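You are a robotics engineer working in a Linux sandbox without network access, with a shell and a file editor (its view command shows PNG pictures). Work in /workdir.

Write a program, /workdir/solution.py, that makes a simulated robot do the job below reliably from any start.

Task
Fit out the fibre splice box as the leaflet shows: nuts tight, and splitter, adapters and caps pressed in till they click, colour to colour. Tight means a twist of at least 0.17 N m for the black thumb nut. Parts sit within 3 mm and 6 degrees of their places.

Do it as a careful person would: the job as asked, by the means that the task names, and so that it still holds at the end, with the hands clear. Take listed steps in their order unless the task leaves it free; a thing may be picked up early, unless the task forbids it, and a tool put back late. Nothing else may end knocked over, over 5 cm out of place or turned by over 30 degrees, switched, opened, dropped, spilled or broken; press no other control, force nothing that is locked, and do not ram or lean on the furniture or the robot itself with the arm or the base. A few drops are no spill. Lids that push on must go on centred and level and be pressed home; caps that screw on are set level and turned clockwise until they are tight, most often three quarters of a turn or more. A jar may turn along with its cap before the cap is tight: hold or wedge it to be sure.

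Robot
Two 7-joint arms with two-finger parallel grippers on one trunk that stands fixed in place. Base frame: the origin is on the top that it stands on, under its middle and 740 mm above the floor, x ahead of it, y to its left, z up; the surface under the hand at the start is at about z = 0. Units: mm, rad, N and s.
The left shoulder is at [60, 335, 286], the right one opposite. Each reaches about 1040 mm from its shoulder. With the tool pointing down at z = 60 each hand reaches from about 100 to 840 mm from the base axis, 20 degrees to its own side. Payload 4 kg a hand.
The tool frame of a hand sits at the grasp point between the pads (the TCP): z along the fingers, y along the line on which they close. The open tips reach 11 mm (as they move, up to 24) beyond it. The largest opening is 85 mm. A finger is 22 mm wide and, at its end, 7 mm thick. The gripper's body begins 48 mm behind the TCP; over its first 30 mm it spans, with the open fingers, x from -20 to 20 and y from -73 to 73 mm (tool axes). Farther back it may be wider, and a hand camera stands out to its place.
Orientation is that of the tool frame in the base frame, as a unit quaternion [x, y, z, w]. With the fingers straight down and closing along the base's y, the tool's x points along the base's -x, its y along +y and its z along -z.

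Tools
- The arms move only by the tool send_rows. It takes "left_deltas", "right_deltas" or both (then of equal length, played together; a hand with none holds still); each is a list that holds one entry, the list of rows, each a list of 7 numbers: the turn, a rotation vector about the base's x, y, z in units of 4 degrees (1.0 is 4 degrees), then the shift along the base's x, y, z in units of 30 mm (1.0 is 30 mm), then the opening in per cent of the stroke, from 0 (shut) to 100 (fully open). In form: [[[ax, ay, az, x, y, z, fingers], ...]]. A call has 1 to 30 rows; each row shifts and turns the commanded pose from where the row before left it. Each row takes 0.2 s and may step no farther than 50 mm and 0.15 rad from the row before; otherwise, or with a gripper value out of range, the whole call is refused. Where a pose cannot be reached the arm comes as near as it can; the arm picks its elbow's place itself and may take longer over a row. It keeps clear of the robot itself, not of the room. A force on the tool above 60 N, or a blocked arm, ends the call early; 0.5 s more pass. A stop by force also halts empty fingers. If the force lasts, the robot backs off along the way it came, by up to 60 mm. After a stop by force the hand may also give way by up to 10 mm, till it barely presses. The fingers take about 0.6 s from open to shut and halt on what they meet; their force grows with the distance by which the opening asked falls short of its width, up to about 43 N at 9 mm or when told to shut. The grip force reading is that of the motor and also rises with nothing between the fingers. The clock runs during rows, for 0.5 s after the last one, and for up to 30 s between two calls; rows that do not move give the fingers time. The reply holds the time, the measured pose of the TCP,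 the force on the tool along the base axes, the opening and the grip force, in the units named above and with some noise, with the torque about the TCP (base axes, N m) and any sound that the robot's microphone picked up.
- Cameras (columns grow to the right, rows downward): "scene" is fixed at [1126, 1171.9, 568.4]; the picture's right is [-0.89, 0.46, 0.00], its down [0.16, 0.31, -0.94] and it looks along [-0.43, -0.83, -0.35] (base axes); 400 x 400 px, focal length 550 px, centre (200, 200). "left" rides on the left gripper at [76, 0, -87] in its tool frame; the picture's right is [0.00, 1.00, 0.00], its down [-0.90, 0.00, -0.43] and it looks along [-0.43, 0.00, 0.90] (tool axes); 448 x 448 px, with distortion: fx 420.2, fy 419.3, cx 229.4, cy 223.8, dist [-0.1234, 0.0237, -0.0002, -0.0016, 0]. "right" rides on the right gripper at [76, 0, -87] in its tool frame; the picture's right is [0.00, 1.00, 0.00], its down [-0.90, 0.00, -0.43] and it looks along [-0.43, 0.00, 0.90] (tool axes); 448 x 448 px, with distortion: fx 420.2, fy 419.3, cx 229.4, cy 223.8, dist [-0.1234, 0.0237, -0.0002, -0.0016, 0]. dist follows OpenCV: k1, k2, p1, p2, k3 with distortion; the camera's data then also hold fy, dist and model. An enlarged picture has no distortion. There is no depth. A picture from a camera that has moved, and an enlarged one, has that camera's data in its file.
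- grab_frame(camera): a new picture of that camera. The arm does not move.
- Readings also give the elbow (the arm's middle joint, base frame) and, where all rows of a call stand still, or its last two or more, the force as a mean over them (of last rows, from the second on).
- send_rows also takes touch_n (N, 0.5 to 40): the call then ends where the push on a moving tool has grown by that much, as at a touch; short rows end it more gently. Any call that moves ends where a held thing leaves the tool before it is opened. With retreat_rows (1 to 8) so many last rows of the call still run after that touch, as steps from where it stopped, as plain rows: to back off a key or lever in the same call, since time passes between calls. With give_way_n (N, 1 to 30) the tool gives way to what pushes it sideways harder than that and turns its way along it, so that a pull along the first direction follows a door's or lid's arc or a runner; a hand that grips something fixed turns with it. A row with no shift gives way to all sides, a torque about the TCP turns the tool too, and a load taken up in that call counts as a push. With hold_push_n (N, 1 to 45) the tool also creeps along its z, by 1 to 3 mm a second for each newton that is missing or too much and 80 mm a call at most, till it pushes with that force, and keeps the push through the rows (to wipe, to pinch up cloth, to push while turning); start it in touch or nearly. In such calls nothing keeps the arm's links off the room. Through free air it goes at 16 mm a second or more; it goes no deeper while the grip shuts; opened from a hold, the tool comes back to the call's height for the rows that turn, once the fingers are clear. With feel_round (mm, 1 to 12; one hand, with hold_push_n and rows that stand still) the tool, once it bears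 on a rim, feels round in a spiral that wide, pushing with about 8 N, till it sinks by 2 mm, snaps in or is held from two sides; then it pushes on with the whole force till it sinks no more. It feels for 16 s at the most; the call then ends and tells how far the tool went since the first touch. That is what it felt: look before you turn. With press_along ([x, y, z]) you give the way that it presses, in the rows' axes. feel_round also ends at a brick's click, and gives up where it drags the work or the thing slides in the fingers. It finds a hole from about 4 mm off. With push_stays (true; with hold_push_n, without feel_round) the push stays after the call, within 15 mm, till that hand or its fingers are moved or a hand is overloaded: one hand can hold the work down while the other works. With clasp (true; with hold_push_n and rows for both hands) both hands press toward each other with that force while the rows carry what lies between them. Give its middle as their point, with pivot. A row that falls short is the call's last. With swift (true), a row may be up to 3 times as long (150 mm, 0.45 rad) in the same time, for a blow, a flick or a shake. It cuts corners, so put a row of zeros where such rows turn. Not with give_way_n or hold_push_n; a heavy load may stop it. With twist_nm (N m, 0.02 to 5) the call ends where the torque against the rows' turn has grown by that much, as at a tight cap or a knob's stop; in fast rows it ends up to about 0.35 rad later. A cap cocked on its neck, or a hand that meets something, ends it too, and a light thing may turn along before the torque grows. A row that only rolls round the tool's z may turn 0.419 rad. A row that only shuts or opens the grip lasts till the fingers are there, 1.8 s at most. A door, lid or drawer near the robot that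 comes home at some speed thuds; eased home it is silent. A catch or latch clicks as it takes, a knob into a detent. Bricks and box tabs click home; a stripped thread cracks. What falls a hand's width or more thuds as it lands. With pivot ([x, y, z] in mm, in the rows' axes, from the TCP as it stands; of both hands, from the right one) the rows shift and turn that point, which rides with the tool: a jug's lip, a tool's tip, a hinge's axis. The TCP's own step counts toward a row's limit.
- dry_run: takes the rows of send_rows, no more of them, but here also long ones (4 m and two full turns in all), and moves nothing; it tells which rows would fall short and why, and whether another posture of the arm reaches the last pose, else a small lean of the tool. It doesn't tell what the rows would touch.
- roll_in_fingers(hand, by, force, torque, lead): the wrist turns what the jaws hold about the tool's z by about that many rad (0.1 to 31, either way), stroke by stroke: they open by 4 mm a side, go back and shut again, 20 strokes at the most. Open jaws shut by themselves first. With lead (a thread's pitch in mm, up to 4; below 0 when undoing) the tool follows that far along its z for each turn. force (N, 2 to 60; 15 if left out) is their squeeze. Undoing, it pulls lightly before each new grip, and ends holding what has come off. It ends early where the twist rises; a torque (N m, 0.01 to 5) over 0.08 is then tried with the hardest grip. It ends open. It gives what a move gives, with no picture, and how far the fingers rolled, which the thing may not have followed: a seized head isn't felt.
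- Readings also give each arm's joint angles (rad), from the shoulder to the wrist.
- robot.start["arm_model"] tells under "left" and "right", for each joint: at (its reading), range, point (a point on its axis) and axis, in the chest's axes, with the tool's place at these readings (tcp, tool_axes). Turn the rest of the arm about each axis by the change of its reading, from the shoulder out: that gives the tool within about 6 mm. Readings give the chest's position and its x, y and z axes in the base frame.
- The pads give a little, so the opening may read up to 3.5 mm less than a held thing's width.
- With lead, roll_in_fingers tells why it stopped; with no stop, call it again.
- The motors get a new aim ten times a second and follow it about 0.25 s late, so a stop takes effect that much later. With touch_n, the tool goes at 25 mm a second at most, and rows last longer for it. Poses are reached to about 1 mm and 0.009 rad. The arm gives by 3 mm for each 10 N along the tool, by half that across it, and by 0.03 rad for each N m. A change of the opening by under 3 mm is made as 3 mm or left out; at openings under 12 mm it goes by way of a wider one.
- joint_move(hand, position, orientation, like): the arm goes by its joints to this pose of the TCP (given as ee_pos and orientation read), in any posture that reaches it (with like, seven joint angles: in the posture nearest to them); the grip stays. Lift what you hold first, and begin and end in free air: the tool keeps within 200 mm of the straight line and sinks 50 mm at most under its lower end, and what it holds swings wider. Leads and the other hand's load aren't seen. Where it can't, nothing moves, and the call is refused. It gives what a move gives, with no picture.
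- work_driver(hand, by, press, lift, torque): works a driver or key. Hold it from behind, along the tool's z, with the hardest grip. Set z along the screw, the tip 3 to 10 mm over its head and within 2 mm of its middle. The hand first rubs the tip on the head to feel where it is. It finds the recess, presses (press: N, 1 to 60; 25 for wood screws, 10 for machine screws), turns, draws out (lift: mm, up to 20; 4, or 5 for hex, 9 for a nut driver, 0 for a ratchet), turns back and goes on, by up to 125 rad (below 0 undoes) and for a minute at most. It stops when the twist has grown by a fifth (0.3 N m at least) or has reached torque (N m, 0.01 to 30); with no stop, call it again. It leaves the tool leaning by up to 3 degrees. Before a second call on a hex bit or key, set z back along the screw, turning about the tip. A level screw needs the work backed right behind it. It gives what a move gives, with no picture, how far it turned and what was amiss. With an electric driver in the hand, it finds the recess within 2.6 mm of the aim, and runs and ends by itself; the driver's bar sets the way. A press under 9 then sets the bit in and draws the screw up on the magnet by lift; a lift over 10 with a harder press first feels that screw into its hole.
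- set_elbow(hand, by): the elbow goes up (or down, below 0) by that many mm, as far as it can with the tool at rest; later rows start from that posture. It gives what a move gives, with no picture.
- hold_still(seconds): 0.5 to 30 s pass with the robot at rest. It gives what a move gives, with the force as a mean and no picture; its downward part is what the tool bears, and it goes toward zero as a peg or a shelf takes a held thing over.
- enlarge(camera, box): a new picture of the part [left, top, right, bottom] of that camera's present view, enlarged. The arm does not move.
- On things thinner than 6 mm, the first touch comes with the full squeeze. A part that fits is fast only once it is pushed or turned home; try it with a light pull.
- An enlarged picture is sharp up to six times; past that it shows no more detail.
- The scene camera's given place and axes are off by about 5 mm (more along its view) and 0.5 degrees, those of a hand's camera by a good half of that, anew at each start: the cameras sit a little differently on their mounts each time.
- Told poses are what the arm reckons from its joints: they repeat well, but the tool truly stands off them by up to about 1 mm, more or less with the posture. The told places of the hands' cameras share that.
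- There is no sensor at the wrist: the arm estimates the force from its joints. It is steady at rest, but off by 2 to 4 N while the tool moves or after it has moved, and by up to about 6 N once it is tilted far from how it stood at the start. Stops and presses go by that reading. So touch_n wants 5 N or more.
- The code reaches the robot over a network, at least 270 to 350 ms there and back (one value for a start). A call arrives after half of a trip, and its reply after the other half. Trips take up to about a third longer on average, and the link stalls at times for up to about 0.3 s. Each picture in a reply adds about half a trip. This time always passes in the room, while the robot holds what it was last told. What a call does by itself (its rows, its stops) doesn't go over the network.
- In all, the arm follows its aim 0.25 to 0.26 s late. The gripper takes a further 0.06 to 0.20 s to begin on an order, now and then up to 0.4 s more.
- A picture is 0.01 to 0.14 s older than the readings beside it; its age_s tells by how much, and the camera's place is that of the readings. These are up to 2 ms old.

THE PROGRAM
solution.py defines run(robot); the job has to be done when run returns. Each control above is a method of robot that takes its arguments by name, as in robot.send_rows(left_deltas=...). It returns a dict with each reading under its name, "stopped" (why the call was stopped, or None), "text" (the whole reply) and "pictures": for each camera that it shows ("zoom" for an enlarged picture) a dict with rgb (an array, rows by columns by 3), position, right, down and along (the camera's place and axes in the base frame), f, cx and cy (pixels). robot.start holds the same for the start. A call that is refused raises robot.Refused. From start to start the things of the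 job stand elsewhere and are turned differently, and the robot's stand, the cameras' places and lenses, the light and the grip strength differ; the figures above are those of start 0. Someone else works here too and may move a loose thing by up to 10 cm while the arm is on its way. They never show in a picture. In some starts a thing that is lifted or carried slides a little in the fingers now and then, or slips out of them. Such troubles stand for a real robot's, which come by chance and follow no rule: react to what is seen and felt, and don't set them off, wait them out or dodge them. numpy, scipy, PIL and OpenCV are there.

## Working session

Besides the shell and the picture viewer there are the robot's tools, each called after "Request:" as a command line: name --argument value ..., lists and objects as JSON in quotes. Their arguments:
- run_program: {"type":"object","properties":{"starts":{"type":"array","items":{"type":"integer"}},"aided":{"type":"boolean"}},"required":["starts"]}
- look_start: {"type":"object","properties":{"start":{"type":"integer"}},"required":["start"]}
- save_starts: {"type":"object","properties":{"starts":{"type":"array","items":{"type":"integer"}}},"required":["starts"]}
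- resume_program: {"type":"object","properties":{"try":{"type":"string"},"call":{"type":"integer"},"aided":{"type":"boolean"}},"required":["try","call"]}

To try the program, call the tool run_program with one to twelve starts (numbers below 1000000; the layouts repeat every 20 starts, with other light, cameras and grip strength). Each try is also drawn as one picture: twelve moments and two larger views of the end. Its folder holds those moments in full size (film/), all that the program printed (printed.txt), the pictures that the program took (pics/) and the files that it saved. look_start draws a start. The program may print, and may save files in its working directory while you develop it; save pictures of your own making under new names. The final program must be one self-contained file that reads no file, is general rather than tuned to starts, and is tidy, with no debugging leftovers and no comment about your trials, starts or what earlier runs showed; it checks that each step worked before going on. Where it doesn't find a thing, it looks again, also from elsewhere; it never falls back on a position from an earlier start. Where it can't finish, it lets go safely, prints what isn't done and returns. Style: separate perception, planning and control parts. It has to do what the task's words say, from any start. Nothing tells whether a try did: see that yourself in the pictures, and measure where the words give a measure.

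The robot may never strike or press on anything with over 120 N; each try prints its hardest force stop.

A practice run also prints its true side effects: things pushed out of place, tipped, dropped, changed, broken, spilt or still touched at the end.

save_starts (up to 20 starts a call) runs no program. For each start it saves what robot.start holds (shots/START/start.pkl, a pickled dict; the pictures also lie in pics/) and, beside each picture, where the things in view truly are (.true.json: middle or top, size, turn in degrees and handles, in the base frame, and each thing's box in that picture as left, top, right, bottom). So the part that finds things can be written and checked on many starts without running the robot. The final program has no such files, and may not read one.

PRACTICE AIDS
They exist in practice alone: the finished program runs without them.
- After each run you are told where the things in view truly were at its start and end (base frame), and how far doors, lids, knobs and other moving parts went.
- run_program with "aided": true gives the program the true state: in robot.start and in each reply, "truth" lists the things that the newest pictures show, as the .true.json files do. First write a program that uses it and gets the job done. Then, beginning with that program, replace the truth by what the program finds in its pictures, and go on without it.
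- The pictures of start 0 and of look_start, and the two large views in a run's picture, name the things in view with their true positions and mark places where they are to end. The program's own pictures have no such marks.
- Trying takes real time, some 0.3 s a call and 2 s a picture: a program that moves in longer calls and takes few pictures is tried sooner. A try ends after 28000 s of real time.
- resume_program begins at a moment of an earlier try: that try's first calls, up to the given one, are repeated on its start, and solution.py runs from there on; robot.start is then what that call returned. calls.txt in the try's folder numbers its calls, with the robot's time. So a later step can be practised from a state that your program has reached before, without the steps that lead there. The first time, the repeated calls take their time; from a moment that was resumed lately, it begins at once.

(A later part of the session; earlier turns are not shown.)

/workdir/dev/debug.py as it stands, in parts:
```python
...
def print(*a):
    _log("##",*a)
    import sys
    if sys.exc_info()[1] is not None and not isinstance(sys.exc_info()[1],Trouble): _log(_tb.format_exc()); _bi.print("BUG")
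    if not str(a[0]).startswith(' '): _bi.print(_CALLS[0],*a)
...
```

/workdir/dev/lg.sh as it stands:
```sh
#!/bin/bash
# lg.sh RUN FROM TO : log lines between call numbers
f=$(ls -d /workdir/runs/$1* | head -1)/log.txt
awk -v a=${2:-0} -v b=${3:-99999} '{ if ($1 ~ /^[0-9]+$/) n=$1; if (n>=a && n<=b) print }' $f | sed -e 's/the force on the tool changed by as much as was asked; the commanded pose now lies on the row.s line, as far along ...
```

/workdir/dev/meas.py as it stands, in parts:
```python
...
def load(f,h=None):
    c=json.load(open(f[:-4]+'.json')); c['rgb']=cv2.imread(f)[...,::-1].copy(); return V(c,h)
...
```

```bash
cd /workdir && sed -n '331,$p' src/20_perception.py; cat dev/debug.py dev/x_drop.py
```

```text
            score = 1
            for image, xs, ys in patches:
                kernel = ((x >= xs[0]) & (x <= xs[1]) & (y >= ys[0]) & (y <= ys[1])).astype(np.float32)
                score = score * (0.1 + cv2.filter2D(image, -1, kernel / kernel.sum(), borderType=cv2.BORDER_CONSTANT))
            row, column = np.unravel_index(score.argmax(), score.shape)
            if score[row, column] > best[0]:
                best = (score[row, column], shift(self.XS[column], self.YS[row], 0) @ turn("z", yaw))
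        return best[1], best[0] ** (1 / len(patches)) - 0.1


def find_board(table, box):
    """The leaflet's board: a long plain patch with bare table in front of it and at its ends."""
    plain, bare = table.without(box, table.plain), table.bare.astype(np.float32)
    patches = [(plain, (-25, 0), (-210, -100)), (plain, (-25, 0), (-100, 100)), (plain, (-25, 0), (100, 210)),
               (bare, (0, 12), (-210, 0)), (bare, (0, 12), (0, 210)), (bare, (-10, 10), (212, 232)), (bare, (-10, 10), (-232, -212))]
    pose, share = table.search(patches, np.arange(-90, 90, 3))
    pose, share = table.search(patches, heading(pose[:3, 0]) + np.arange(-2, 2.1, 0.5))
    return Thing(BOARD, pose) if share > 0.45 else None


def find_rack(table, views, box, board):
    plain, bare = table.without(box, table.plain), table.bare.astype(np.float32)
    plain = table.without(board, plain) if board else plain
    patches = [(plain, xs, span(16)) for xs in ((-122, -75), (-75, 75), (75, 122))]
    patches += [(bare, span(110), (19, 28)), (bare, span(110), (-28, -19))]
    pose, share = table.search(patches, np.arange(0, 180, 3))
    return fit(views, Thing(RACK, pose), ON_TABLE, reaches=(5, 3, 2, 1))[0] if share > 0.5 else None


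# ---- Finding the loose parts ----

def likeness(view, thing, patch=None, hidden=None):
    """How well the picture's colours agree with the thing, from 0 to 1.

    Pixels of the mask `patch` that the thing leaves uncovered count against it."""
    pixels = view.project(apply(thing.pose, thing.shape.corners))
    side = 1.5 * np.ptp(pixels, axis=0).max()
    low, zoom = (pixels.min(axis=0) + pixels.max(axis=0) - side) / 2, 96 / side
    columns, rows = (low[:, None] + np.arange(96) / zoom).round().astype(int)
    window = np.ix_(np.clip(rows, 0, view.size[1] - 1), np.clip(columns, 0, view.size[0] - 1))
    labels = view.labels[window]
    shown = (labels != HIDDEN) & (window[0] == rows[:, None]) & (window[1] == columns)
    if hidden is not None:
        shown &= hidden[window] == 0
    canvas, eye = np.zeros(labels.shape, np.uint8), apply(inverse(thing.pose), view.pose[:3, 3])
    solids = sorted(thing.shape.solids, key=lambda solid: -solid.depth(eye[None])[0])
    up = thing.pose[2, :3]
    up = up if thing.shape.round else up * (np.abs(up) == np.abs(up).max())
    for number, solid in enumerate(solids, 1):
        corners = apply(thing.pose, solid.corners)
        if solid.colour == "metal":     # its flanks mirror whatever is around them
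            view.paint(canvas, corners, 255, low, zoom)
            heights = solid.corners @ up
            corners = corners[heights >= heights.max() - 0.15 * np.ptp(heights)]
        view.paint(canvas, corners, number, low, zoom)
    shown &= canvas != 255
    canvas[canvas == 255] = 0
    weights = np.array([np.zeros(len(LABELS))] + [label_weights(solid.colour) for solid in solids])
    counted = (canvas > 0) if patch is None else (canvas > 0) | patch[window]
    return float(weights[canvas, labels][shown].sum() / max((counted & shown).sum(), 0.75 * (canvas > 0).sum(), 1))


def resting(shape, rest):
    """The shape's pose when it lies that way on the table, over the origin."""
    return raised(rest, -lowest(Thing(shape, rest)))


def yaws_of(shape, rest, step):
    return (0,) if shape.round and abs(rest[2, 2]) > 0.9 else range(0, 360, step)


def plausibility(thing):
    """One for a part that lies as it usually does, and less for any other."""
    return 1 if thing.shape.rests[0][2, :3] @ thing.pose[2, :3] > 0.7 else 0.88


def key_mask(view, shape):
    """The pixels whose colour gives the shape away."""
    names = {SPLITTER: ("white", "grey", "orange"), COVER: ("white", "grey"),
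             DRUM: ("black", "yellow", "orange")}.get(shape, (shape.solids[0].colour,))
    return np.isin(view.labels, [LABELS.index(name) for name in names])


def find_parts(view, shape, known):
    """Whatever might be this shape in the view, away from the known things, each with its merit."""
    hidden = cv2.dilate(view.cover(known), np.ones((3, 3)))
    patches, numbers = blobs(key_mask(view, shape) & (hidden == 0), 25)
    sides = np.sort(np.ptp(shape.corners if shape.solids[0].colour == "black" else shape.solids[0].corners, axis=0))
    found = []
    for _, _, number in patches:
        patch = numbers == number
        hull = cv2.convexHull(cv2.findNonZero(patch.astype(np.uint8)))[:, 0]
        area = cv2.contourArea(hull) / view.scale(view.cast(hull.mean(axis=0), 10)) ** 2
        if not 0.4 * sides[0] * sides[1] < area < 2 * sides[1] * sides[2]:
            continue
        for rest in shape.rests:
            lying, yaws = resting(shape, rest), yaws_of(shape, rest, 6 if shape.radius > 50 else 15)
            moments = cv2.moments(view.cast(hull, 1.2 * lying[2, 3])[:, :2].astype(np.float32))
            x, y = moments["m10"] / moments["m00"], moments["m01"] / moments["m00"]
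            guesses = [Thing(shape, shift(x, y, 0) @ turn("z", yaw) @ lying) for yaw in yaws]
            guess = max(guesses, key=lambda thing: likeness(view, thing, patch, hidden))
            if likeness(view, guess, patch, hidden) < 0.35:
                continue
            reach = min(8, 0.25 * shape.radius)
            guess = sweep(view, guess, (reach, reach, 0, 0, 0, (len(yaws) > 1) * reach / shape.radius), reach / 4, others=known)[0]
            thing, support = fit([view], guess, ON_TABLE, others=known, reaches=(2, 1.2, 0.7, 0.4))
            found.append((likeness(view, thing, patch, hidden) * (0.6 + 0.4 * support) * plausibility(thing), thing))
    return found


def take_stock(views, table, wanted, known):
    """Finds the wanted shapes lying on the table; a shape that is wanted twice is listed twice."""
    sightings = [(merit, thing, view) for view in views for shape in dict.fromkeys(wanted)
                 for merit, thing in find_parts(view, shape, known) if table.bears(thing)]
    sightings.sort(key=lambda sighting: sighting[0])
    hidden = {view: view.cover([*known, view.gripper]) for view in views}
    rated = []
    for merit, thing, _ in sightings:
        agreeing = {view: other_merit for other_merit, other, view in sightings
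                    if other.shape is thing.shape and distance(other.pose, thing.pose) < 14 and abs(other.pose[2, 3] - thing.pose[2, 3]) < 0.7}
        corners = apply(thing.pose, thing.shape.corners)
        clear = [view for view in views if not view.sample(hidden[view], corners, 1).any()] or list(agreeing)
        rated.append((sum(agreeing.get(view, 0) for view in clear) / (len(clear) + 0.2) + 0.05 * merit, thing, list(agreeing)))
    stock, wanted = [], list(wanted)
    for merit, thing, seen_in in sorted(rated, key=lambda entry: -entry[0]):
        if merit > 0.3 and thing.shape in wanted and all(distance(thing.pose, other.pose) > 15 for other in stock):
            stock.append(fit(seen_in, thing, ON_TABLE, others=known, reaches=(3, 2, 1.5))[0])
            wanted.remove(thing.shape)
    return stock


def top_evidence(view, thing, others):
    """Above zero if the side that is taken for the thing's top looks like it, and below zero if it does not."""
    shape, top = thing.shape, thing.shape.corners[:, 2].max()
    facing = unit(view.pose[:3, 3] - apply(thing.pose, (0, 0, top))) @ thing.pose[:3, 2]
    labels = np.where(view.cover(others), HIDDEN, view.labels)
    if shape.hollow:
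        brightness = np.where(labels == HIDDEN, np.nan, view.tones[0])
        rim, inside = (view.sample(brightness, apply(thing.pose, circle(shape.hollow + k, 0, 0, top).points), np.nan) for k in (1.4, -1.8))
        scores = (0.15 + inside - rim)[~np.isnan(inside - rim)]
    else:
        colour, points = shape.face
        labels = view.sample(labels, apply(thing.pose, points), HIDDEN)
        scores = label_weights(colour)[labels[labels != HIDDEN]] - 0.2
    return facing * scores.mean() if facing > 0.08 and len(scores) > 15 else 0


def face_up(views, thing, others=()):
    """The thing itself, or the thing turned over if the views show its top on the other side."""
    if not (thing.shape.face or thing.shape.hollow):
        return thing
    return max((thing, thing.at(thing.pose @ UPSIDE_DOWN)), key=lambda option: sum(top_evidence(view, option, others) for view in views))


def look_alikes(thing):
    """The thing in its pose, and in those that are easily mistaken for it."""
    moves = {"adapter": [UPSIDE_DOWN], "splitter": [shift(4, 0, 0), shift(-4, 0, 0)]}.get(thing.shape.kind, [])
    return [thing] + [thing.at(thing.pose @ move) for move in moves]


def recognise(views, expected, known):
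    """The part as close views show it, lying on the table about where it is expected, or None."""
    shape, place = expected.shape, expected.pose[:3, 3]
    sightings = [pair for view in views for pair in find_parts(view, shape, known)
                 if np.linalg.norm(pair[1].pose[:2, 3] - place[:2]) < 12 + 0.4 * shape.radius]
    best, best_merit = None, 0.45
    for _, sighting in sorted(sightings, key=lambda pair: -pair[0])[:4]:
        for guess in look_alikes(face_up(views, sighting)):
            thing, support = fit(views, guess, slack((10, 10, 0.7), (0.3, 0.3, 20)), others=known, reaches=(2, 1.2, 0.7, 0.4, 0.25))
            merit = np.mean([likeness(view, thing, key_mask(view, shape) & (view.cover(known) == 0)) for view in views])
            merit *= (0.5 + 0.5 * support) * plausibility(thing)
            if merit > best_merit:
                best, best_merit = face_up(views, thing), merit
    return best


# ---- Finding a part that has fallen, in whatever pose ----

def expected_colours(view, known):
    """For each colour of the known things, the pixels in which it should show."""
    nearest, colours = np.full(view.labels.shape, math.inf), np.full(view.labels.shape, "", object)
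    for thing in known:
        local = inverse(thing.pose)
        for solid in thing.shape.solids:
            rows, columns = np.nonzero(view.cover([Thing(Shape("", [solid]), thing.pose)]))
            entries = solid.entries(apply(local, view.pose[:3, 3]), apply(local, view.cast(np.c_[columns, rows], 0)))
            front = entries < nearest[rows, columns] + 1e-4
            nearest[rows[front], columns[front]], colours[rows[front], columns[front]] = entries[front], solid.colour
    return {colour: colours == colour for colour in AGREEMENT}


class Leftover(View):
    """A view in which the known things are blanked out, so that only what lies on them or among them is left.

    The box's floor is bluish, in light and in shade, which tells it from the black and the metal parts."""
    labels = None

    def __init__(self, view, known):
        labels, expected = view.labels.copy(), expected_colours(view, known)
        (brightness, hue), scale = view.tones, view.scale(view.cast(view.size / 2, 0))
        warmth = cv2.GaussianBlur(hue[..., 0] - hue[..., 1], (0, 0), max(1, 0.5 * scale))
        floor = expected.pop("floor") & np.isin(labels, (TABLE, WHITE, GREY, BLACK))
        if floor.sum() > 300:
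            bare = floor & (warmth <= np.percentile(warmth[floor], 70))
            bright, warm = (tone - np.median(tone[bare]) for tone in (brightness, warmth))
            labels[floor] = np.select([warm + 0.06 * bright > 0.08, warm - 0.025 * bright > 0.04], [WHITE, BLACK], TABLE)[floor]
            labels[expected["white"] & (labels == BLACK) & (bright > -0.1)] = HIDDEN
        margin = np.ones((2 * math.ceil(0.5 * scale) + 1,) * 2)
        for colour, area in expected.items():
            labels[(cv2.dilate(area.astype(np.uint8), margin) > 0) & (label_weights(colour)[view.labels] > 0)] = HIDDEN
        vars(self).update(vars(view), labels=labels)


def likely_places(views, masks, shape, place, reach):
    """Up to three points about a place at which all the masks show a patch of the shape's size."""
    steps = np.arange(-reach, reach + 1, 4)
    points = np.stack(np.meshgrid(place[0] + steps, place[1] + steps, np.arange(6, 90, 4)), axis=-1).reshape(-1, 3)
    votes, size = 0, 0.4 * min(shape.radius, 50)
    for view, mask in zip(views, masks):
        middle, surround = (cv2.GaussianBlur(mask.astype(np.float32), (0, 0), k * size * view.scale(place)) for k in (1, 3))
        votes = votes + view.sample(middle - surround, points) / len(views)
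    for _ in range(3):
        if votes.max() > 0.06:
            best = points[votes.argmax()]
            votes[np.linalg.norm(points[:, :2] - best[:2], axis=1) < 1.5 * shape.radius] = 0
            yield best


def nudged(thing, step):
    pivot = shift(*thing.pose[:3, 3])
    return thing.at(pivot @ twist(step) @ inverse(pivot) @ thing.pose)


def climb(merit, thing, allowed, rounds):
    """Betters a thing's pose by drawing poses about it, each round more like the best ones of the round before."""
    draw, mean, spread = np.random.default_rng(0).multivariate_normal, np.zeros(6), np.eye(6)
    for _ in range(rounds):
        best = np.array(sorted(draw(mean, spread, 30), key=lambda step: -merit(nudged(thing, step * allowed)))[:6])
        mean, spread = best.mean(axis=0), 0.5 * spread + 0.5 * (best - mean).T @ (best - mean) / len(best)
    return nudged(thing, mean * allowed)


def find_fallen(views, shape, known, place, reach, guesses):
    """The part within reach of a place or about one of the guesses, from views that look at it from different sides."""
    views, room = [Leftover(view, known) for view in views], Room(known)
    masks, size = [key_mask(view, shape) for view in views], 0.2 * shape.radius

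    def agreement(thing):
        return np.mean([likeness(view, thing, mask) for view, mask in zip(views, masks)])

    def fitted(thing, tilt):
        thing, support = fit(views, thing, slack([3] * 3, (tilt, tilt, 20)), others=known, reaches=(3, 2, 1.2, 0.6))
        misfit = np.clip(abs(min(room.clearance(thing), lowest(thing))) - 1.5, 0, 6)
        return (agreement(thing) + support) / 2 - 0.02 * misfit + 0.03 * (tilt < 1), thing, tilt

    guesses = list(guesses)
    for point, rest in itertools.product(likely_places(views, masks, shape, place, reach), shape.rests):
        turned = [Thing(shape, shift(*point) @ turn("z", yaw) @ rest) for yaw in yaws_of(shape, rest, 15)]
        guesses.append(climb(agreement, max(turned, key=agreement), slack([size] * 3, (0, 0, 10)), 4))
    found = []
    for guess in sorted(guesses, key=agreement)[-4:]:
        leaning = climb(agreement, guess, slack([0.7 * size] * 3, (20, 20, 10)), 12)
        found += [fitted(option, tilt) for thing, tilt in ((guess, 0.3), (leaning, 10)) for option in look_alikes(face_up(views, thing))]
    found = sorted(found, key=itemgetter(0))[-4:]
    for step in np.random.default_rng(0).normal(size=(12, 6)):
        found = [max((merit, thing, tilt), fitted(nudged(thing, step * slack([0.3 * size] * 3, (tilt, tilt, 5))), tilt), key=itemgetter(0))
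                 for merit, thing, tilt in found]
    merit, thing, _ = max(found, key=itemgetter(0), default=(0, None, 0))
    return face_up(views, thing) if merit > 0.42 else None


def reconsider(views, lying, expected, others, reach):
    """Looks for a part in any pose, if it was not found `lying` on the table or may be leaning on something."""
    views = [*expected.seen_in, *views]
    if len(views) < 2 or (lying and Room(others).clearance(lying) > 3):
        return lying
    fallen = find_fallen(views, expected.shape, others, expected.pose[:3, 3], reach, [lying or expected])
    if fallen is None or (lying and not has_slid(lying, fallen, 3)):
        return lying
    return replace(fallen, seen_in=tuple(views[:3]))


# ---- Checking a part in the fingers or on its seat ----

def fit_held(view, thing, tool):
    """The held part as the hand's own camera shows it, or None. One view cannot tell its depth along the fingers."""
    axes, fits = tool[:3, :3], []
    for aside in (0, 3, -3, 6, -6):
        guess = sweep(view, thing.at(shift(*aside * axes[:, 0]) @ thing.pose), slack((1.5, 2.5, 0), (0, 0, 1.5)), 0.5, axes)[0]
        fits.append(fit([view], guess, slack((1.5, 1, 0.4), (0.4, 2, 1)), axes, reaches=(1, 0.7, 0.4, 0.25)))
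    matt = thing.shape.solids[0].colour != "metal"
    found, support = max(fits, key=lambda pair: pair[1] + matt * likeness(view, pair[0]) - 0.03 * distance(pair[0].pose, thing.pose))
    return face_up([view], found) if support > 0.35 else None


def has_slid(before, after, tolerance):
    """Whether a part has moved by more than so many mm, or tipped by twice as many degrees."""
    tilt = angle_between(before.pose[:3, 2], after.pose[:3, 2])
    return distance(before.pose, after.pose) > tolerance or min(tilt, 180 - tilt) > 2 * tolerance


def is_on_seat(view, seated, others):
    thing, support = fit([view], seated, slack((0.7, 0.7, 1), (0.5, 0.5, 1)), others=others, reaches=(2, 1.2, 0.7, 0.4))
    return support > 0.4 and likeness(view, thing) > 0.62 and distance(thing.pose, seated.pose) < 2.5

# ---- dev only ----
import pickle as _pk, time as _tm, traceback as _tb, builtins as _bi
_LOG=open('log.txt','w'); _CALLS=[0]; _CAP=[2000]; _T0=_tm.time()
np.set_printoptions(precision=2,suppress=True,linewidth=200)
def _log(*a): _bi.print(*a,file=_LOG,flush=True)
def print(*a):
    _log("##",*a)
    import sys
    if sys.exc_info()[1] is not None and not isinstance(sys.exc_info()[1],Trouble): _log(_tb.format_exc()); _bi.print("BUG")
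    if not str(a[0]).startswith(' '): _bi.print(_CALLS[0],*a)
def _ps(p): return f'({p[0,3]:.1f},{p[1,3]:.1f},{p[2,3]:.1f} y{heading(p[:3,0]):.1f} z{p[:3,2].round(2)})'
_TRUE=[]
def _true(t,far=150):
    if not _TRUE: return ''
    T=_TRUE[0]; T=T['things'] if isinstance(T,dict) else T
    w=t.shape.name.split()
    return [('TRUE',x['centre'],x['yaw'],x.get('tilt')) for x in T if all(a in x['name'] for a in w) and np.linalg.norm(np.subtract(x['centre'],t.pose[:3,3]))<far]
class _Proxy:
    def __init__(s,r): s._r=r; s.start=r.start; s.Refused=r.Refused
    def __getattr__(s,name):
        def f(**k):
            _CALLS[0]+=1
            if _CALLS[0]>_CAP[0] or _tm.time()-_T0>5000: raise RuntimeError('dev cap')
            r=getattr(s._r,name)(**k)
            if 'truth' in r: _TRUE[:]=[r['truth']]
            if name=='enlarge': return r
            if name=='dry_run':
                if 'every row' not in r['text']: _log(_CALLS[0],'dry',r['text'])
                return r
            if name=='roll_in_fingers' and 'fingers rolled' not in r: _log('KEYS',list(r)); r['fingers rolled']=float(r['text'].split('fingers rolled:')[1].split()[0])
            h=k.get('hand') or ('left' if 'left_deltas' in k else 'right')
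            extra=[l for l in r['text'].split('\n') if not l.startswith(('left_','right_','chest','clock','truth')) and 'joints allow' not in l]
            n=len(k[h+'_deltas'][0]) if h+'_deltas' in k else name
            _log(_CALLS[0],f"{r['clock']:.0f}s",h[0],n,{a:b for a,b in k.items() if 'deltas' not in a and a!='hand'} or '',r[h+'_ee_pos'],'F',r[h+'_wrist_force'],'gap',r[h+'_finger_gap'],r[h+'_grip_force'],*extra,*(['Q',r[h+'_joint angles']] if r[h+'_joint angles'][1]<0.1 or name=='joint_move' else []))
            return r
        return f
_send=Arm.send
def _send2(self,poses,*a,**k):
    r=_send(self,poses,*a,**k); e=untwist(self.pose@inverse(poses[-1])); _log('      err',(self.pose-poses[-1])[:3,3].round(1),np.degrees(e[3:]).round(1)); return r
Arm.send=_send2
_look=Arm.look
def _look2(self,points=None):
    v=_look(self,points); v.n=_CALLS[0]
    _pk.dump(dict(rgb=cv2.imencode('.jpg',v.rgb.astype(np.uint8),[cv2.IMWRITE_JPEG_QUALITY,98,cv2.IMWRITE_JPEG_SAMPLING_FACTOR,cv2.IMWRITE_JPEG_SAMPLING_FACTOR_444])[1],told=v.told,f=v.focal,c=v.centre,cor=v.camera.correction,hue=v.camera.table_hue,tool=v.gripper.pose,gap=self.grip.width-1 if self.grip else self.gap,hand=self.hand),_VF); _pk.dump(v.n,_VF); _VF.flush()
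    return v
_VF=open('views.pk','wb'); Arm.look=_look2
_FF=open('fits.pk','wb')
def _wrap(name,show):
    g=globals()[name]
    def f(*a,**k):
        r=g(*a,**k); show(r,*a,**k); return r
    globals()[name]=f
def _rec(tag,views,before,after,others=()):
    _pk.dump((tag,[v.n for v in views],before.shape.name,before.pose,after.pose if after else None,[(t.shape.name,t.pose) for t in others]),_FF); _FF.flush()
def _d(a,b,axes):
    e=untwist(inverse(frame(axes,a.pose[:3,3]))@b.pose@inverse(a.pose)@frame(axes,a.pose[:3,3])); return f'{e[:3].round(1)} {np.degrees(e[3:]).round(1)}'
def _s1(r,views,t,known,*a): _log('   recognise',[v.n for v in views],t.shape.name,t.pose[:3,3].round(1),r and _ps(r.pose),_true(t)); _rec('rec',views,t,r,known)
def _s4(r,views,shape,known,place,reach,g):
    rival=g[0]
    t=Thing(shape,shift(*place)); _log('   fallen',[v.n for v in views],shape.name,place.round(),reach,rival and _ps(rival.pose),'->',r and _ps(r.pose),_true(t,400)); _rec(f'fallen{reach}',views,t,r,known)
_wrap('find_fallen',_s4)
def _s2(r,v,t,tool,*a): _log('   held',v.n,r and _d(t,r,tool[:3,:3]),r and f'moved {distance(t.pose,r.pose):.1f} {angle_between(t.pose[:3,2],r.pose[:3,2]):.1f}',r and _ps(r.pose),_true(t)); _rec('held',[v],t,r)
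def _s3(r,*a): _log('   stock',[v.n for v in a[0]],len(r),[(t.shape.name,t.pose[:3,3].round().tolist()) for t in r]); _pk.dump([(t.shape.name,t.pose) for t in list(r)+list(a[3])],open(f'stock{_CALLS[0]}.pk','wb'))
_wrap('recognise',_s1); _wrap('fit_held',_s2); _wrap('take_stock',_s3)
_wrap('learn_mount',lambda r,c,*a:_log('   camera',untwist(c.correction)*[1,1,1,57.3,57.3,57.3],r and _ps(r.pose)))
_fit=fit
def fit(views,thing,*a,**k):
    r=_fit(views,thing,*a,**k); who=_tb.extract_stack(limit=2)[0].name
    if who=='<genexpr>': who=_tb.extract_stack(limit=3)[0].name+'*'
    if who in('measure_box','hand_over','fit_held','fit_held*','is_on_seat'):
        _log('     fit',who,views[0].n,_d(thing,r[0],np.eye(3)),f'support {r[1]:.2f}',f'like {likeness(views[0],r[0]):.2f}' if who[0] in 'hi' else '')
        if who[:3]!='fit': _rec(who,views,thing,r[0],k.get('others',()))
    return r
_run=run
def run(robot):
    t=_tm.time()
    try: _run(_Proxy(robot))
    except Exception: _log(_tb.format_exc()); _bi.print(_tb.format_exc()[-600:])
    _log('real',round(_tm.time()-t),'cpu',round(_tm.process_time()))
_put=Job.put
def _put2(self,arm,step):
    _put(self,arm,step); print('  DONE',step.shape.name,round(float(arm.readings['clock'])))
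Job.put=_put2

# ---- dev only: drop parts on purpose to practise the recovery ----
import random as _rd
_CAP[0]=2600
_R=_rd.Random(); _STATE=dict(n=0,job=None,step=None)
_glide=Arm.glide
def _glide2(self,poses):
    job=_STATE['job']
    if self.shape and len(poses)>=8 and _STATE['step'] is not job.steps[0] and not job.other(self).shape:
        p={'cassette':0.12,'cover':0.25}.get(self.shape.kind,0.4)
        if _R.random()<p:
            _STATE['step']=job.steps[0]
            over=[k for k,q in enumerate(poses[:-3]) if (np.abs(apply(inverse(job.box.pose),q[:3,3])[:2])<(135,100)).all()]
            k=_R.choice(over) if over and _R.random()<0.85 else _R.randrange(2,len(poses)-3)
            a=max(0,k-12)
            if a: self.send(poses[:a])
            rows=self.rows(poses[a:k+4]); 
            for row in rows[self.hand+'_deltas'][0][k-a:]: row[6]=min(100,100*(self.grip.width+12)/FULL_GAP)
            at=poses[k+1]@inverse(self.grip.tool)
            _log('## DROP',self.shape.name,_ps(at),'speed',round(distance(poses[k+1],poses[k])*5),'box',apply(inverse(job.box.pose),at[:3,3]).round())
            self.call('send_rows',**rows); self.aim=poses[k+3]; self.send([self.aim]*3)
    _glide(self,poses)
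Arm.glide=_glide2
PATIENCE=4
_work=Job.work
def _work2(self):
    _STATE['job']=self; _R.seed(int(self.arms['left'].lens['rgb'].sum()))
    while self.steps:
        _work(self)
        if self.steps:
            s=self.steps.pop(0); print('SKIP',s.shape.name); self.begun=False; self.spoilt=[]
            if s.shape.kind in('cassette','cover') or self.table is None: break
            if s.shape.kind=='adapter': self.steps=[t for t in self.steps if t.shape.name!=s.shape.name.replace('adapter','cap')]
            try: self.recover()
            except Trouble: break
Job.work=_work2
```

```bash
cd /workdir && W=260 dev/lg.sh 025_start13 170 240
```

```text
170 295s r 1  [457.7, 72.4, 85.6] F [-0.2, -0.2, 1.3] gap 19.5 0.1
      err [ 0.7 -0.4 -0.2] [-0.1  0.1 -0. ]
172 297s r 5  [456.9, 71.7, 162.9] F [0.0, -0.6, -1.3] gap 19.5 0.1
      err [ 0.1 -0.7 -0.1] [-0.1  0.  -0. ]
     fit measure_box 173 [-0.1 -0.4 -0. ] [ 0.  0. -0.] support 0.97 
     fit is_on_seat 173 [ 0.5 -0.1 -0.4] [-0.   0.1 -0.1] support 0.95 like 0.95
##   DONE cover 297
175 302s r 15  [469.7, -480.8, 319.8] F [0.3, 0.2, -1.4] gap 19.5 0.0
      err [-0.3 -0.8 -0.2] [-0.1  0.1  0.3]
178 305s l 7  [496.1, 427.1, 110.5] F [1.5, 0.1, -1.2] gap 85.1 0.0
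      err [-0.7 -0.3 -1. ] [ 0.  -0.2 -0.1]
181 308s l 4  [557.6, 461.8, 112.1] F [-0.1, -2.9, -2.1] gap 85.1 0.0
      err [-0.2  0.1  0.6] [-0.1  0.1 -0.1]
   recognise [179, 182] thumb nut [527.3 444.6   6.8] (528.0,445.4,6.8 y0.6 z[-0.  0.  1.]) []
185 311s l 4  [527.0, 445.3, 76.9] F [-1.5, -1.3, -0.2] gap 37.6 0.1
      err [-0.9 -0.1  0.4] [-0.1  0.1 -0.2]
186 312s l 2  [527.7, 445.0, 53.8] F [0.1, -1.3, 0.2] gap 37.6 0.0
      err [-0.3 -0.4 -0.7] [ 0.1 -0.  -0.2]
187 314s l 8 {'touch_n': 8} [528.1, 445.0, 26.1] F [0.7, 1.7, -1.5] gap 37.6 0.0
      err [ 0.1 -0.4 -0.4] [ 0.1 -0.  -0.2]
188 316s l 1  [528.3, 445.0, 26.5] F [0.8, 1.8, -1.2] gap 24.4 39.6
      err [ 0.3 -0.4  0. ] [ 0.1 -0.  -0.2]
     fit fit_held 189 [ 0.3 -0.4  0.4] [ 0.2  0.1 -0.1] support 0.94 
     fit fit_held 189 [0.2 1.1 0.1] [1.2 0.6 0. ] support 0.45 
     fit fit_held 189 [ 1.7 -0.6 -0.1] [ 0.1 -0.   0.1] support 0.65 
     fit fit_held 189 [ 0.3 -0.2  0.1] [1.3 0.9 0. ] support 0.23 
     fit fit_held 189 [-0.4  0.7  0.1] [-0.8 -0.3 -0.1] support 0.30 
   held 189 [ 0.5 -0.1 -0.4] [-0.  -0.2 -2. ] moved 0.6 0.2 (528.3,445.0,7.2 y2.5 z[ 0. -0.  1.]) []
190 318s l 4  [528.1, 445.1, 81.5] F [-1.1, -0.2, -1.8] gap 24.4 39.4
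      err [ 0.1 -0.3  0. ] [ 0.1 -0.  -0.1]
192 321s l 7  [512.2, 350.5, 91.0] F [0.4, 0.1, -2.4] gap 24.4 40.1
      err [-0.   0.7 -0. ] [ 0.  -0.1  0.2]
## DROP thumb nut (480.7,158.8,90.7 y20.2 z[ 0. -0.  1.]) speed 69 box [86. 29. 91.]
193 325s l 16  [474.9, 132.6, 113.0] F [0.6, 0.2, -1.8] gap 36.3 0.0
194 326s l 3  [474.9, 132.6, 113.4] F [1.2, 0.4, -2.1] gap 0.0 29.7
## Trying again: the thumb nut left the fingers.
196 328s l 2  [474.6, 132.6, 125.5] F [0.1, -0.8, -1.3] gap 0.0 30.5
      err [-1.5  1.   0.5] [-0.  -0.2  0.1]
198 330s l 5  [455.6, 8.9, 125.4] F [-0.4, -2.3, -1.3] gap 36.0 0.0
      err [-0.3  0.1  0.4] [ 0.   0.1 -0. ]
200 332s l 3  [455.8, 9.1, 172.0] F [0.5, -0.2, -2.3] gap 36.0 0.1
      err [0.  0.3 0. ] [ 0.   0.1 -0. ]
     fit measure_box 201 [-0.3  0.5 -0.1] [-0.   0.   0.2] support 1.00 
     fit is_on_seat 201 [-0.5 -0.2  0.1] [-0.  -0.1  0. ] support 0.08 like 0.05
     fit is_on_seat 201 [0.1 0.2 0. ] [-0.  0. -0.] support 0.08 like 0.05
     fit is_on_seat 201 [-0.  -0.1 -0. ] [-0.  0. -0.] support 0.00 like 0.05
     fit is_on_seat 201 [ 0.3 -0.2 -0.2] [ 0.  0. -0.] support 0.00 like 0.04
203 334s l 5  [497.5, 114.0, 240.1] F [0.0, 0.0, -2.5] gap 85.1 0.0
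      err [-0.5  0.7  0.1] [-0.3  0.1  0.3]
206 339s l 15  [453.0, 113.7, 239.9] F [1.7, -0.9, -1.0] gap 85.1 0.0
      err [ 1.   0.4 -0.1] [ 0.2 -0.2  0.2]
209 345s l 23  [502.6, 143.4, 239.5] F [0.0, -2.3, -1.2] gap 85.1 0.0
      err [-0.6  0.6 -0.5] [ 0.  -0.1  0. ]
   stock [204, 207, 210] 0 []
   fallen [204, 207, 210] thumb nut [475. 133.  20.] 160 (475.0,132.6,20.0 y0.0 z[0. 0. 1.]) -> (483.5,176.1,14.1 y41.3 z[-0.01 -0.02  1.  ]) []
213 358s l 11  [517.4, 172.0, 119.2] F [0.5, -0.1, -2.6] gap 85.1 0.0
      err [-0.2  0.3  0.2] [ 0.1  0.1 -0. ]
216 360s l 4  [447.2, 176.3, 119.1] F [0.1, -0.2, 0.6] gap 85.1 0.1
      err [-0.6  0.1  0.6] [ 0.1  0.1 -0.1]
   fallen [204, 207, 210, 214, 217] thumb nut [483. 176.  14.] 20 (483.5,176.1,14.1 y41.3 z[-0.01 -0.02  1.  ]) -> (483.6,176.0,12.8 y11.0 z[ 0.01  0.01 -1.  ]) []
220 378s l 4  [483.2, 175.6, 86.1] F [-0.6, -0.9, -2.3] gap 38.0 0.0
      err [ 0.4 -0.  -0.3] [ 0.3 -0.   0.2]
221 379s l 2  [483.0, 175.6, 64.6] F [1.5, -0.8, -1.4] gap 38.0 0.1
      err [-0.  -0.   0.2] [-0.1  0.2  0.1]
222 381s l 8 {'touch_n': 8} [483.4, 175.9, 35.8] F [0.5, -0.3, 0.7] gap 38.0 0.1
      err [ 0.1  0.3 -0.6] [-0.2  0.1 -0.3]
223 382s l 1  [483.5, 175.8, 37.2] F [3.1, -1.3, 1.7] gap 24.4 39.5
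      err [0.2 0.2 0.8] [-0.1  0.1 -0.3]
224 384s l 4  [482.8, 175.7, 92.0] F [1.3, 0.1, -2.9] gap 24.4 39.8
      err [-0.5  0.1  0.6] [-0.2  0.1 -0.3]
226 393s l 30  [543.3, -40.9, 141.3] F [0.8, -0.6, -2.7] gap 24.4 39.7 the left forearm leant on something, up to 70 N hardest press of base, trunk or arm so far: 69 N stops so far: 1 stopped in row 30: the arm was blocked (forearm on something outside); the c
## Trying again: the left arm stopped in row 30: the arm was blocked (forearm on something outside); the commanded pose is now the measured one.
228 396s l 12  [550.7, -70.8, 166.5] F [2.0, 1.4, -1.7] gap 24.4 39.6 the left forearm leant on something, up to 68 N hardest press of base, trunk or arm so far: 69 N stops so far: 2 stopped in row 4: the arm was blocked (forearm on something outside); the com
## Trying again: the left arm stopped in row 4: the arm was blocked (forearm on something outside); the commanded pose is now the measured one.
230 398s l 10  [554.7, -93.6, 188.0] F [1.1, 1.4, -3.9] gap 24.4 39.9 the left forearm leant on something, up to 67 N hardest press of base, trunk or arm so far: 69 N stops so far: 3 stopped in row 3: the arm was blocked (forearm on something outside); the com
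## Trying again: the left arm stopped in row 3: the arm was blocked (forearm on something outside); the commanded pose is now the measured one.
## SKIP thumb nut
## DROP thumb nut (588.5,-151.0,121.2 y-74.6 z[ 0.97  0.26 -0.03]) speed 66 box [-223.  -82.  121.]
232 401s l 9  [557.1, -112.8, 206.0] F [2.1, -0.3, -2.2] gap 24.4 39.8 the left forearm leant on something, up to 66 N hardest press of base, trunk or arm so far: 69 N stops so far: 4 stopped in row 3: the arm was blocked (forearm on something outside); the co
233 403s l 3  [557.2, -112.8, 205.9] F [2.1, -0.2, -2.2] gap 24.4 39.6 hardest press of base, trunk or arm so far: 69 N stops so far: 4
      err [-9.2 53.7 93.1] [-19.2   8.3   0.2]
236 405s l 2  [545.2, -115.6, 206.0] F [0.0, -2.4, -2.4] gap 24.4 39.4 hardest press of base, trunk or arm so far: 69 N stops so far: 4
      err [-9.5 54.  93. ] [-19.2   8.3   0.2]
238 408s l 6  [553.3, -133.8, 216.3] F [-0.6, -0.5, -3.9] gap 24.4 39.4 the left forearm leant on something, up to 67 N hardest press of base, trunk or arm so far: 69 N stops so far: 5 stopped in row 4: the arm was blocked (forearm on something outside); the c
## While leaving: the left arm stopped in row 4: the arm was blocked (forearm on something outside); the commanded pose is now the measured one.
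## While leaving: the left hand found no way to [470. 480. 320.].
240 410s r 3  [469.7, -480.5, 319.8] F [0.8, 0.2, -0.8] gap 19.5 0.1 hardest press of base, trunk or arm so far: 69 N stops so far: 5
      err [-0.3 -0.5 -0.2] [-0.1  0.1  0.3]
## Not done: thumb nut, drum, splitter, grommet, grommet, blue adapter, green adapter, red adapter, yellow adapter, blue cap, green cap, red cap, yellow cap
real 830 cpu 100
```

```bash
cd /workdir && ls runs/025_start13 runs/025_start13/film; python3 - <<'E'
import pickle,numpy as np,glob
np.set_printoptions(precision=2,suppress=True)
for f in sorted(glob.glob('runs/025_start13/stock*.pk'))[:2]:
    for n,p in pickle.load(open(f,'rb')):
        if n in('leaflet','box','rack'): print(f,n,p[:3,3],np.degrees(np.arctan2(p[1,0],p[0,0])))
s=pickle.load(open(glob.glob('shots/*/start.pkl')[0],'rb'))
print(s['arm_model']['left'])
E
cat dev/lib.py
```

```text
runs/025_start13:
calls.txt
film
film.png
fits.pk
log.txt
pics
printed.txt
solution.py
stock210.pk
stock68.pk
views.pk

runs/025_start13/film:
00_0s.png
01_24s.png
02_53s.png
03_74s.png
04_91s.png
05_136s.png
06_169s.png
07_202s.png
08_239s.png
09_284s.png
10_355s.png
11_410s.png
runs/025_start13/stock210.pk box [508.21  72.69   0.  ] 89.56400932092228
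runs/025_start13/stock210.pk leaflet [276.  14.   0.] -6.000000000000002
runs/025_start13/stock210.pk rack [504.29 279.76   0.02] -0.17740496995433025
runs/025_start13/stock68.pk box [508.77  72.48   0.  ] 89.58931939013253
runs/025_start13/stock68.pk leaflet [276.  14.   0.] -6.000000000000002
runs/025_start13/stock68.pk rack [504.29 279.76   0.02] -0.17740496995433025
{'at': [-0.01484, 0.25045, -0.49183, 1.67098, 0.12182, 1.25297, 2.63876], 'range': [[-3.05433, 3.05433], [-2.19911, 2.19911], [-3.05433, 3.05433], [0.03491, 2.53073], [-3.05433, 3.05433], [-2.04204, 2.04204], [-3.05433, 3.05433]], 'point': [[60.0, 330.0, -128.3], [59.9, 335.4, 0.0], [112.0, 342.5, 203.9], [161.3, 337.6, 408.4], [331.8, 236.6, 343.7], [419.8, 188.0, 310.4], [419.4, 187.7, 142.9]], 'axis': [[0.0, 0.0, -1.0], [-0.0148, 0.9999, 0.0], [0.2478, 0.0037, 0.9688], [0.4444, 0.8882, -0.1171], [0.8318, -0.4576, -0.3142], [0.4815, 0.8764, -0.0018], [-0.0024, -0.0007, -1.0]], 'slides': [False, False, False, False, False, False, False], 'tcp': [419.0, 187.6, 0.9], 'tool_axes': [[-1.0, -0.0004, 0.0024], [-0.0004, 1.0, -0.0007], [-0.0024, -0.0007, -1.0]]}
import glob,json,pickle,time,sys
for _f in sorted(glob.glob('/workdir/src/*.py')): exec(compile(open(_f).read(),_f,'exec'))
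np.set_printoptions(precision=2,suppress=True,linewidth=200)
def truth(s):
    d={}
    for f in glob.glob(f'/workdir/shots/{s%20}/pics/*.true.json'):
        for t in json.load(open(f))['things']: d[(t['name'],tuple(t['centre']))]=t
    return list(d.values())
MOUNT={h:frame(np.array([[0,1,0],[-0.9022,0,-0.4313],[-0.4313,0,0.9022]]).T,p) for h,p in (('left',(75.6,0.05,-86.05)),('right',(76.05,-1.2,-86.15)))}
def mkview(c,h,cam,gap=85):
    v=View(c,cam,None); v.gripper=Thing(gripper_shape(gap),v.told@inverse(MOUNT[h])); v.h=h; return v
def draw(v,things,k=1,others=()):
    o=cv2.resize(v.rgb.astype(np.uint8),None,fx=k,fy=k,interpolation=cv2.INTER_CUBIC)
    for t in things:
        if t is None: continue
        for u in v.project(outline(v,t,others)[0]): cv2.circle(o,tuple(np.round(((u+0.5)*k-0.5)*8).astype(int)),6,(255,0,255),-1,cv2.LINE_AA,3)
    return o
PAL=np.array([(200,170,110),(255,255,255),(128,128,128),(0,0,0),(0,0,255),(0,200,0),(255,0,0),(255,255,0),(255,128,0),(90,0,90)],np.uint8)
def save(ims,cols,sc=1,f='/workdir/pics/z.png'):
    ims=[cv2.resize(i,None,fx=sc,fy=sc,interpolation=cv2.INTER_AREA) for i in ims]
    h=max(i.shape[0] for i in ims); w=max(i.shape[1] for i in ims)
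    W=np.zeros((h*((len(ims)+cols-1)//cols),w*cols,3),np.uint8)
    for k,i in enumerate(ims): W[h*(k//cols):h*(k//cols)+i.shape[0],w*(k%cols):w*(k%cols)+i.shape[1]]=i
    cv2.imwrite(f,W[...,::-1])
def ps(p): return f'({p[0,3]:.1f},{p[1,3]:.1f},{p[2,3]:.1f} y{heading(p[:3,0]):.1f} z{p[:3,2].round(2)})'
ALL=[*CASSETTES.values(),COVER,NUT,NUT,DRUM,SPLITTER,GROMMET,GROMMET,*ADAPTERS.values(),*CAPS.values()]
SH={x.name:x for x in ALL+[BOX,BOARD,RACK]}
def rundir(r): return sorted(glob.glob(f'/workdir/runs/{r}*'))[0]
def stream(f):
    with open(f,'rb') as F:
        while 1:
            try: yield pickle.load(F)
            except Exception: return
def loadviews(r):
    it=stream(rundir(r)+'/views.pk'); out={}; cams={}
    for d in it:
        n=next(it); t=d['told']; cams[d['hand']]=cam=cams.get(d['hand']) or Camera(); cam.correction,cam.table_hue=d['cor'],d['hue']
        v=View(dict(right=t[:3,0],down=t[:3,1],along=t[:3,2],position=t[:3,3],f=d['f'],cx=d['c'][0]+.5,cy=d['c'][1]+.5,rgb=np.zeros((448,448,3),np.uint8)),cam,Thing(gripper_shape(round(d['gap'])),d['tool']))
        del v.rgb; v.png=d['rgb']; v.n=n; v.hand=d['hand']; out[n]=v
    return out
View.rgb=cached_property(lambda s:cv2.imdecode(s.png,1).astype(np.float32)); View.rgb.__set_name__(View,'rgb')
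def loadfits(r): return [(tag,ns,Thing(SH[n],a),b is not None and Thing(SH[n],b) or None,[Thing(SH[m],p) for m,p in o if m in SH]) for tag,ns,n,a,b,o in stream(rundir(r)+'/fits.pk')]
_VC={}
def case(n):
    c=dict(pickle.load(open('/workdir/dev/cases.pk','rb'))[n])
    if c['run'] not in _VC: _VC.clear(); _VC[c['run']]=loadviews(c['run'])
    V=_VC[c['run']]; c['far']=[V[k] for k in c['far']]; c['close']=[V[k] for k in c['close'] or []]
    c['others']=[Thing(SH[m],p) for m,p in c['others'] if m in SH]; c['shape']=SH[c['name']]; return c
Run 019 (aided, 12 starts 21-39): 8 whole. Fail: 22,39 leaning cassette picks; 36 splitter slid + force stops in recover; 37 splitter dropped, not found. Files >40MB get lost on restart.
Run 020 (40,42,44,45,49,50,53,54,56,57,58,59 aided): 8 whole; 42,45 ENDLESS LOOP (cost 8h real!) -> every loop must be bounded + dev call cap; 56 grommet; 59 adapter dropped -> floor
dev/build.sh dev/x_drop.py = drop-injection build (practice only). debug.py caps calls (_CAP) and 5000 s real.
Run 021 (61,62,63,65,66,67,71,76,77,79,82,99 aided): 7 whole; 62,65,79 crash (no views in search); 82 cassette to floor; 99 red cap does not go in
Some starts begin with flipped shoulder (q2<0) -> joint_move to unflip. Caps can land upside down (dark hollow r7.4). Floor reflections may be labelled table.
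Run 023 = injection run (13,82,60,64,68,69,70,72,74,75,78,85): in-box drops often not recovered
Run 024 (unaided dev; 102,105,119,122,125,139,100,103,107,111,114,116): 11 whole; 119 nut dropped, cannot be taken hold of
After 024: new Leftover (warmth), CEM climb, reconsider(), makeshift grips, way_out; tests dev/mkcases.py + t18 (fallen), t19/t20 (picks), t22 (survey)
```

View /workdir/runs/025_start13/film/11_410s.png

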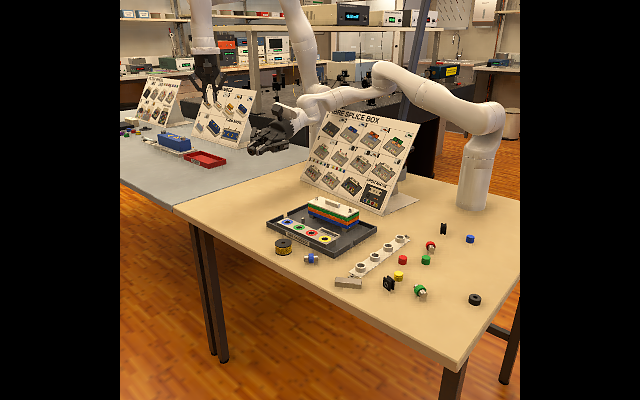

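```bash
cd /workdir && sed -n '222,232p' runs/025_start13/calls.txt | cut -c1-400; grep -l "forearm\|leant on" runs/*/log.txt; grep -h "^226 " runs/025_start13/log.txt
```

```text
222 381.1 s send_rows
223 382.5 s send_rows
224 384.1 s send_rows
225 384.8 s dry_run
226 392.9 s send_rows
227 393.5 s dry_run
228 395.8 s send_rows
229 396.3 s dry_run
230 398.5 s send_rows
231 399.0 s dry_run
232 401.2 s send_rows
runs/025_start13/log.txt
runs/025_start78/log.txt
226 393s l 30  [543.3, -40.9, 141.3] F [0.8, -0.6, -2.7] gap 24.4 39.7 the left forearm leant on something, up to 70 N hardest press of base, trunk or arm so far: 69 N stops so far: 1 stopped in row 30 (left hand): the arm was blocked (forearm on something outside); the commanded pose is now the measured one
```

```bash
cd /workdir && grep -n "forearm\|leant on" runs/025_start78/log.txt | cut -c1-300; W=200 dev/lg.sh 025_start78 1296 1312 | grep -v "err \[\|fit fit"
```

```text
1781:1307 2559s l 24  [490.0, -288.8, 142.0] F [-0.3, -3.5, 3.4] gap 30.8 0.0 left hand out of reach, approached as far as the arm can: row 9 (row 9: joint 4 at its end (1 is at the shoulder); short by 7.0 mm and 0.122 rad) the left upper arm leant on something, up to 6 N
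1783:1309 2561s r 2  [491.4, -348.0, 121.7] F [-1.4, 1.2, -0.2] gap 20.9 41.0 the left upper arm leant on something, up to 5 N
1785:1311 2567s l 23  [469.7, 481.2, 319.6] F [0.0, -0.9, -1.2] gap 30.8 0.0 the left upper arm leant on something, up to 7 N
1296 2537s r 8 {'touch_n': 8} [508.6, -42.8, 39.7] F [0.3, 0.9, 1.1] gap 34.7 0.1
1297 2538s r 1  [508.7, -42.8, 39.8] F [0.2, 0.8, 1.3] gap 21.2 40.9
   held 1298 [ 0.2 -0.4 -0.3] [-0.1 -0.1 -1.6] moved 0.6 1.6 (514.9,-43.7,19.7 y-123.1 z[ 0.94 -0.13 -0.32]) [('TRUE', [515.0, -43.0, 20.0], 72.0, 71)]
1299 2541s r 4  [508.2, -43.0, 95.1] F [0.4, 1.1, 0.2] gap 21.2 41.0
1301 2548s r 30  [491.0, -339.7, 113.3] F [-1.8, 2.5, 0.1] gap 20.9 40.8
1302 2549s r 1  [491.1, -339.9, 113.5] F [-1.6, 2.5, -0.1] gap 20.9 41.1
1304 2554s l 23  [490.8, -252.8, 178.1] F [-1.3, -1.8, 1.5] gap 85.1 0.1
   held 1305 [-0.2  0.   0.1] [   4.3  146.  -101.3] moved 0.2 177.7 (491.2,-319.2,109.9 y-135.9 z[-0.03 -0.73 -0.68]) [('TRUE', [492.0, -319.0, 110.0], -165.0, 134)]
     fit hand_over 1306 [ 0.5  0.2 -0.1] [ 0.2  0.2 -0.1] support 1.00 like 0.93
1307 2559s l 24  [490.0, -288.8, 142.0] F [-0.3, -3.5, 3.4] gap 30.8 0.0 left hand out of reach, approached as far as the arm can: row 9 (row 9: joint 4 at its end (1 is at the shoulder); short by 7.0
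## Trying again: the left arm out of reach.
1309 2561s r 2  [491.4, -348.0, 121.7] F [-1.4, 1.2, -0.2] gap 20.9 41.0 the left upper arm leant on something, up to 5 N
1311 2567s l 23  [469.7, 481.2, 319.6] F [0.0, -0.9, -1.2] gap 30.8 0.0 the left upper arm leant on something, up to 7 N
```

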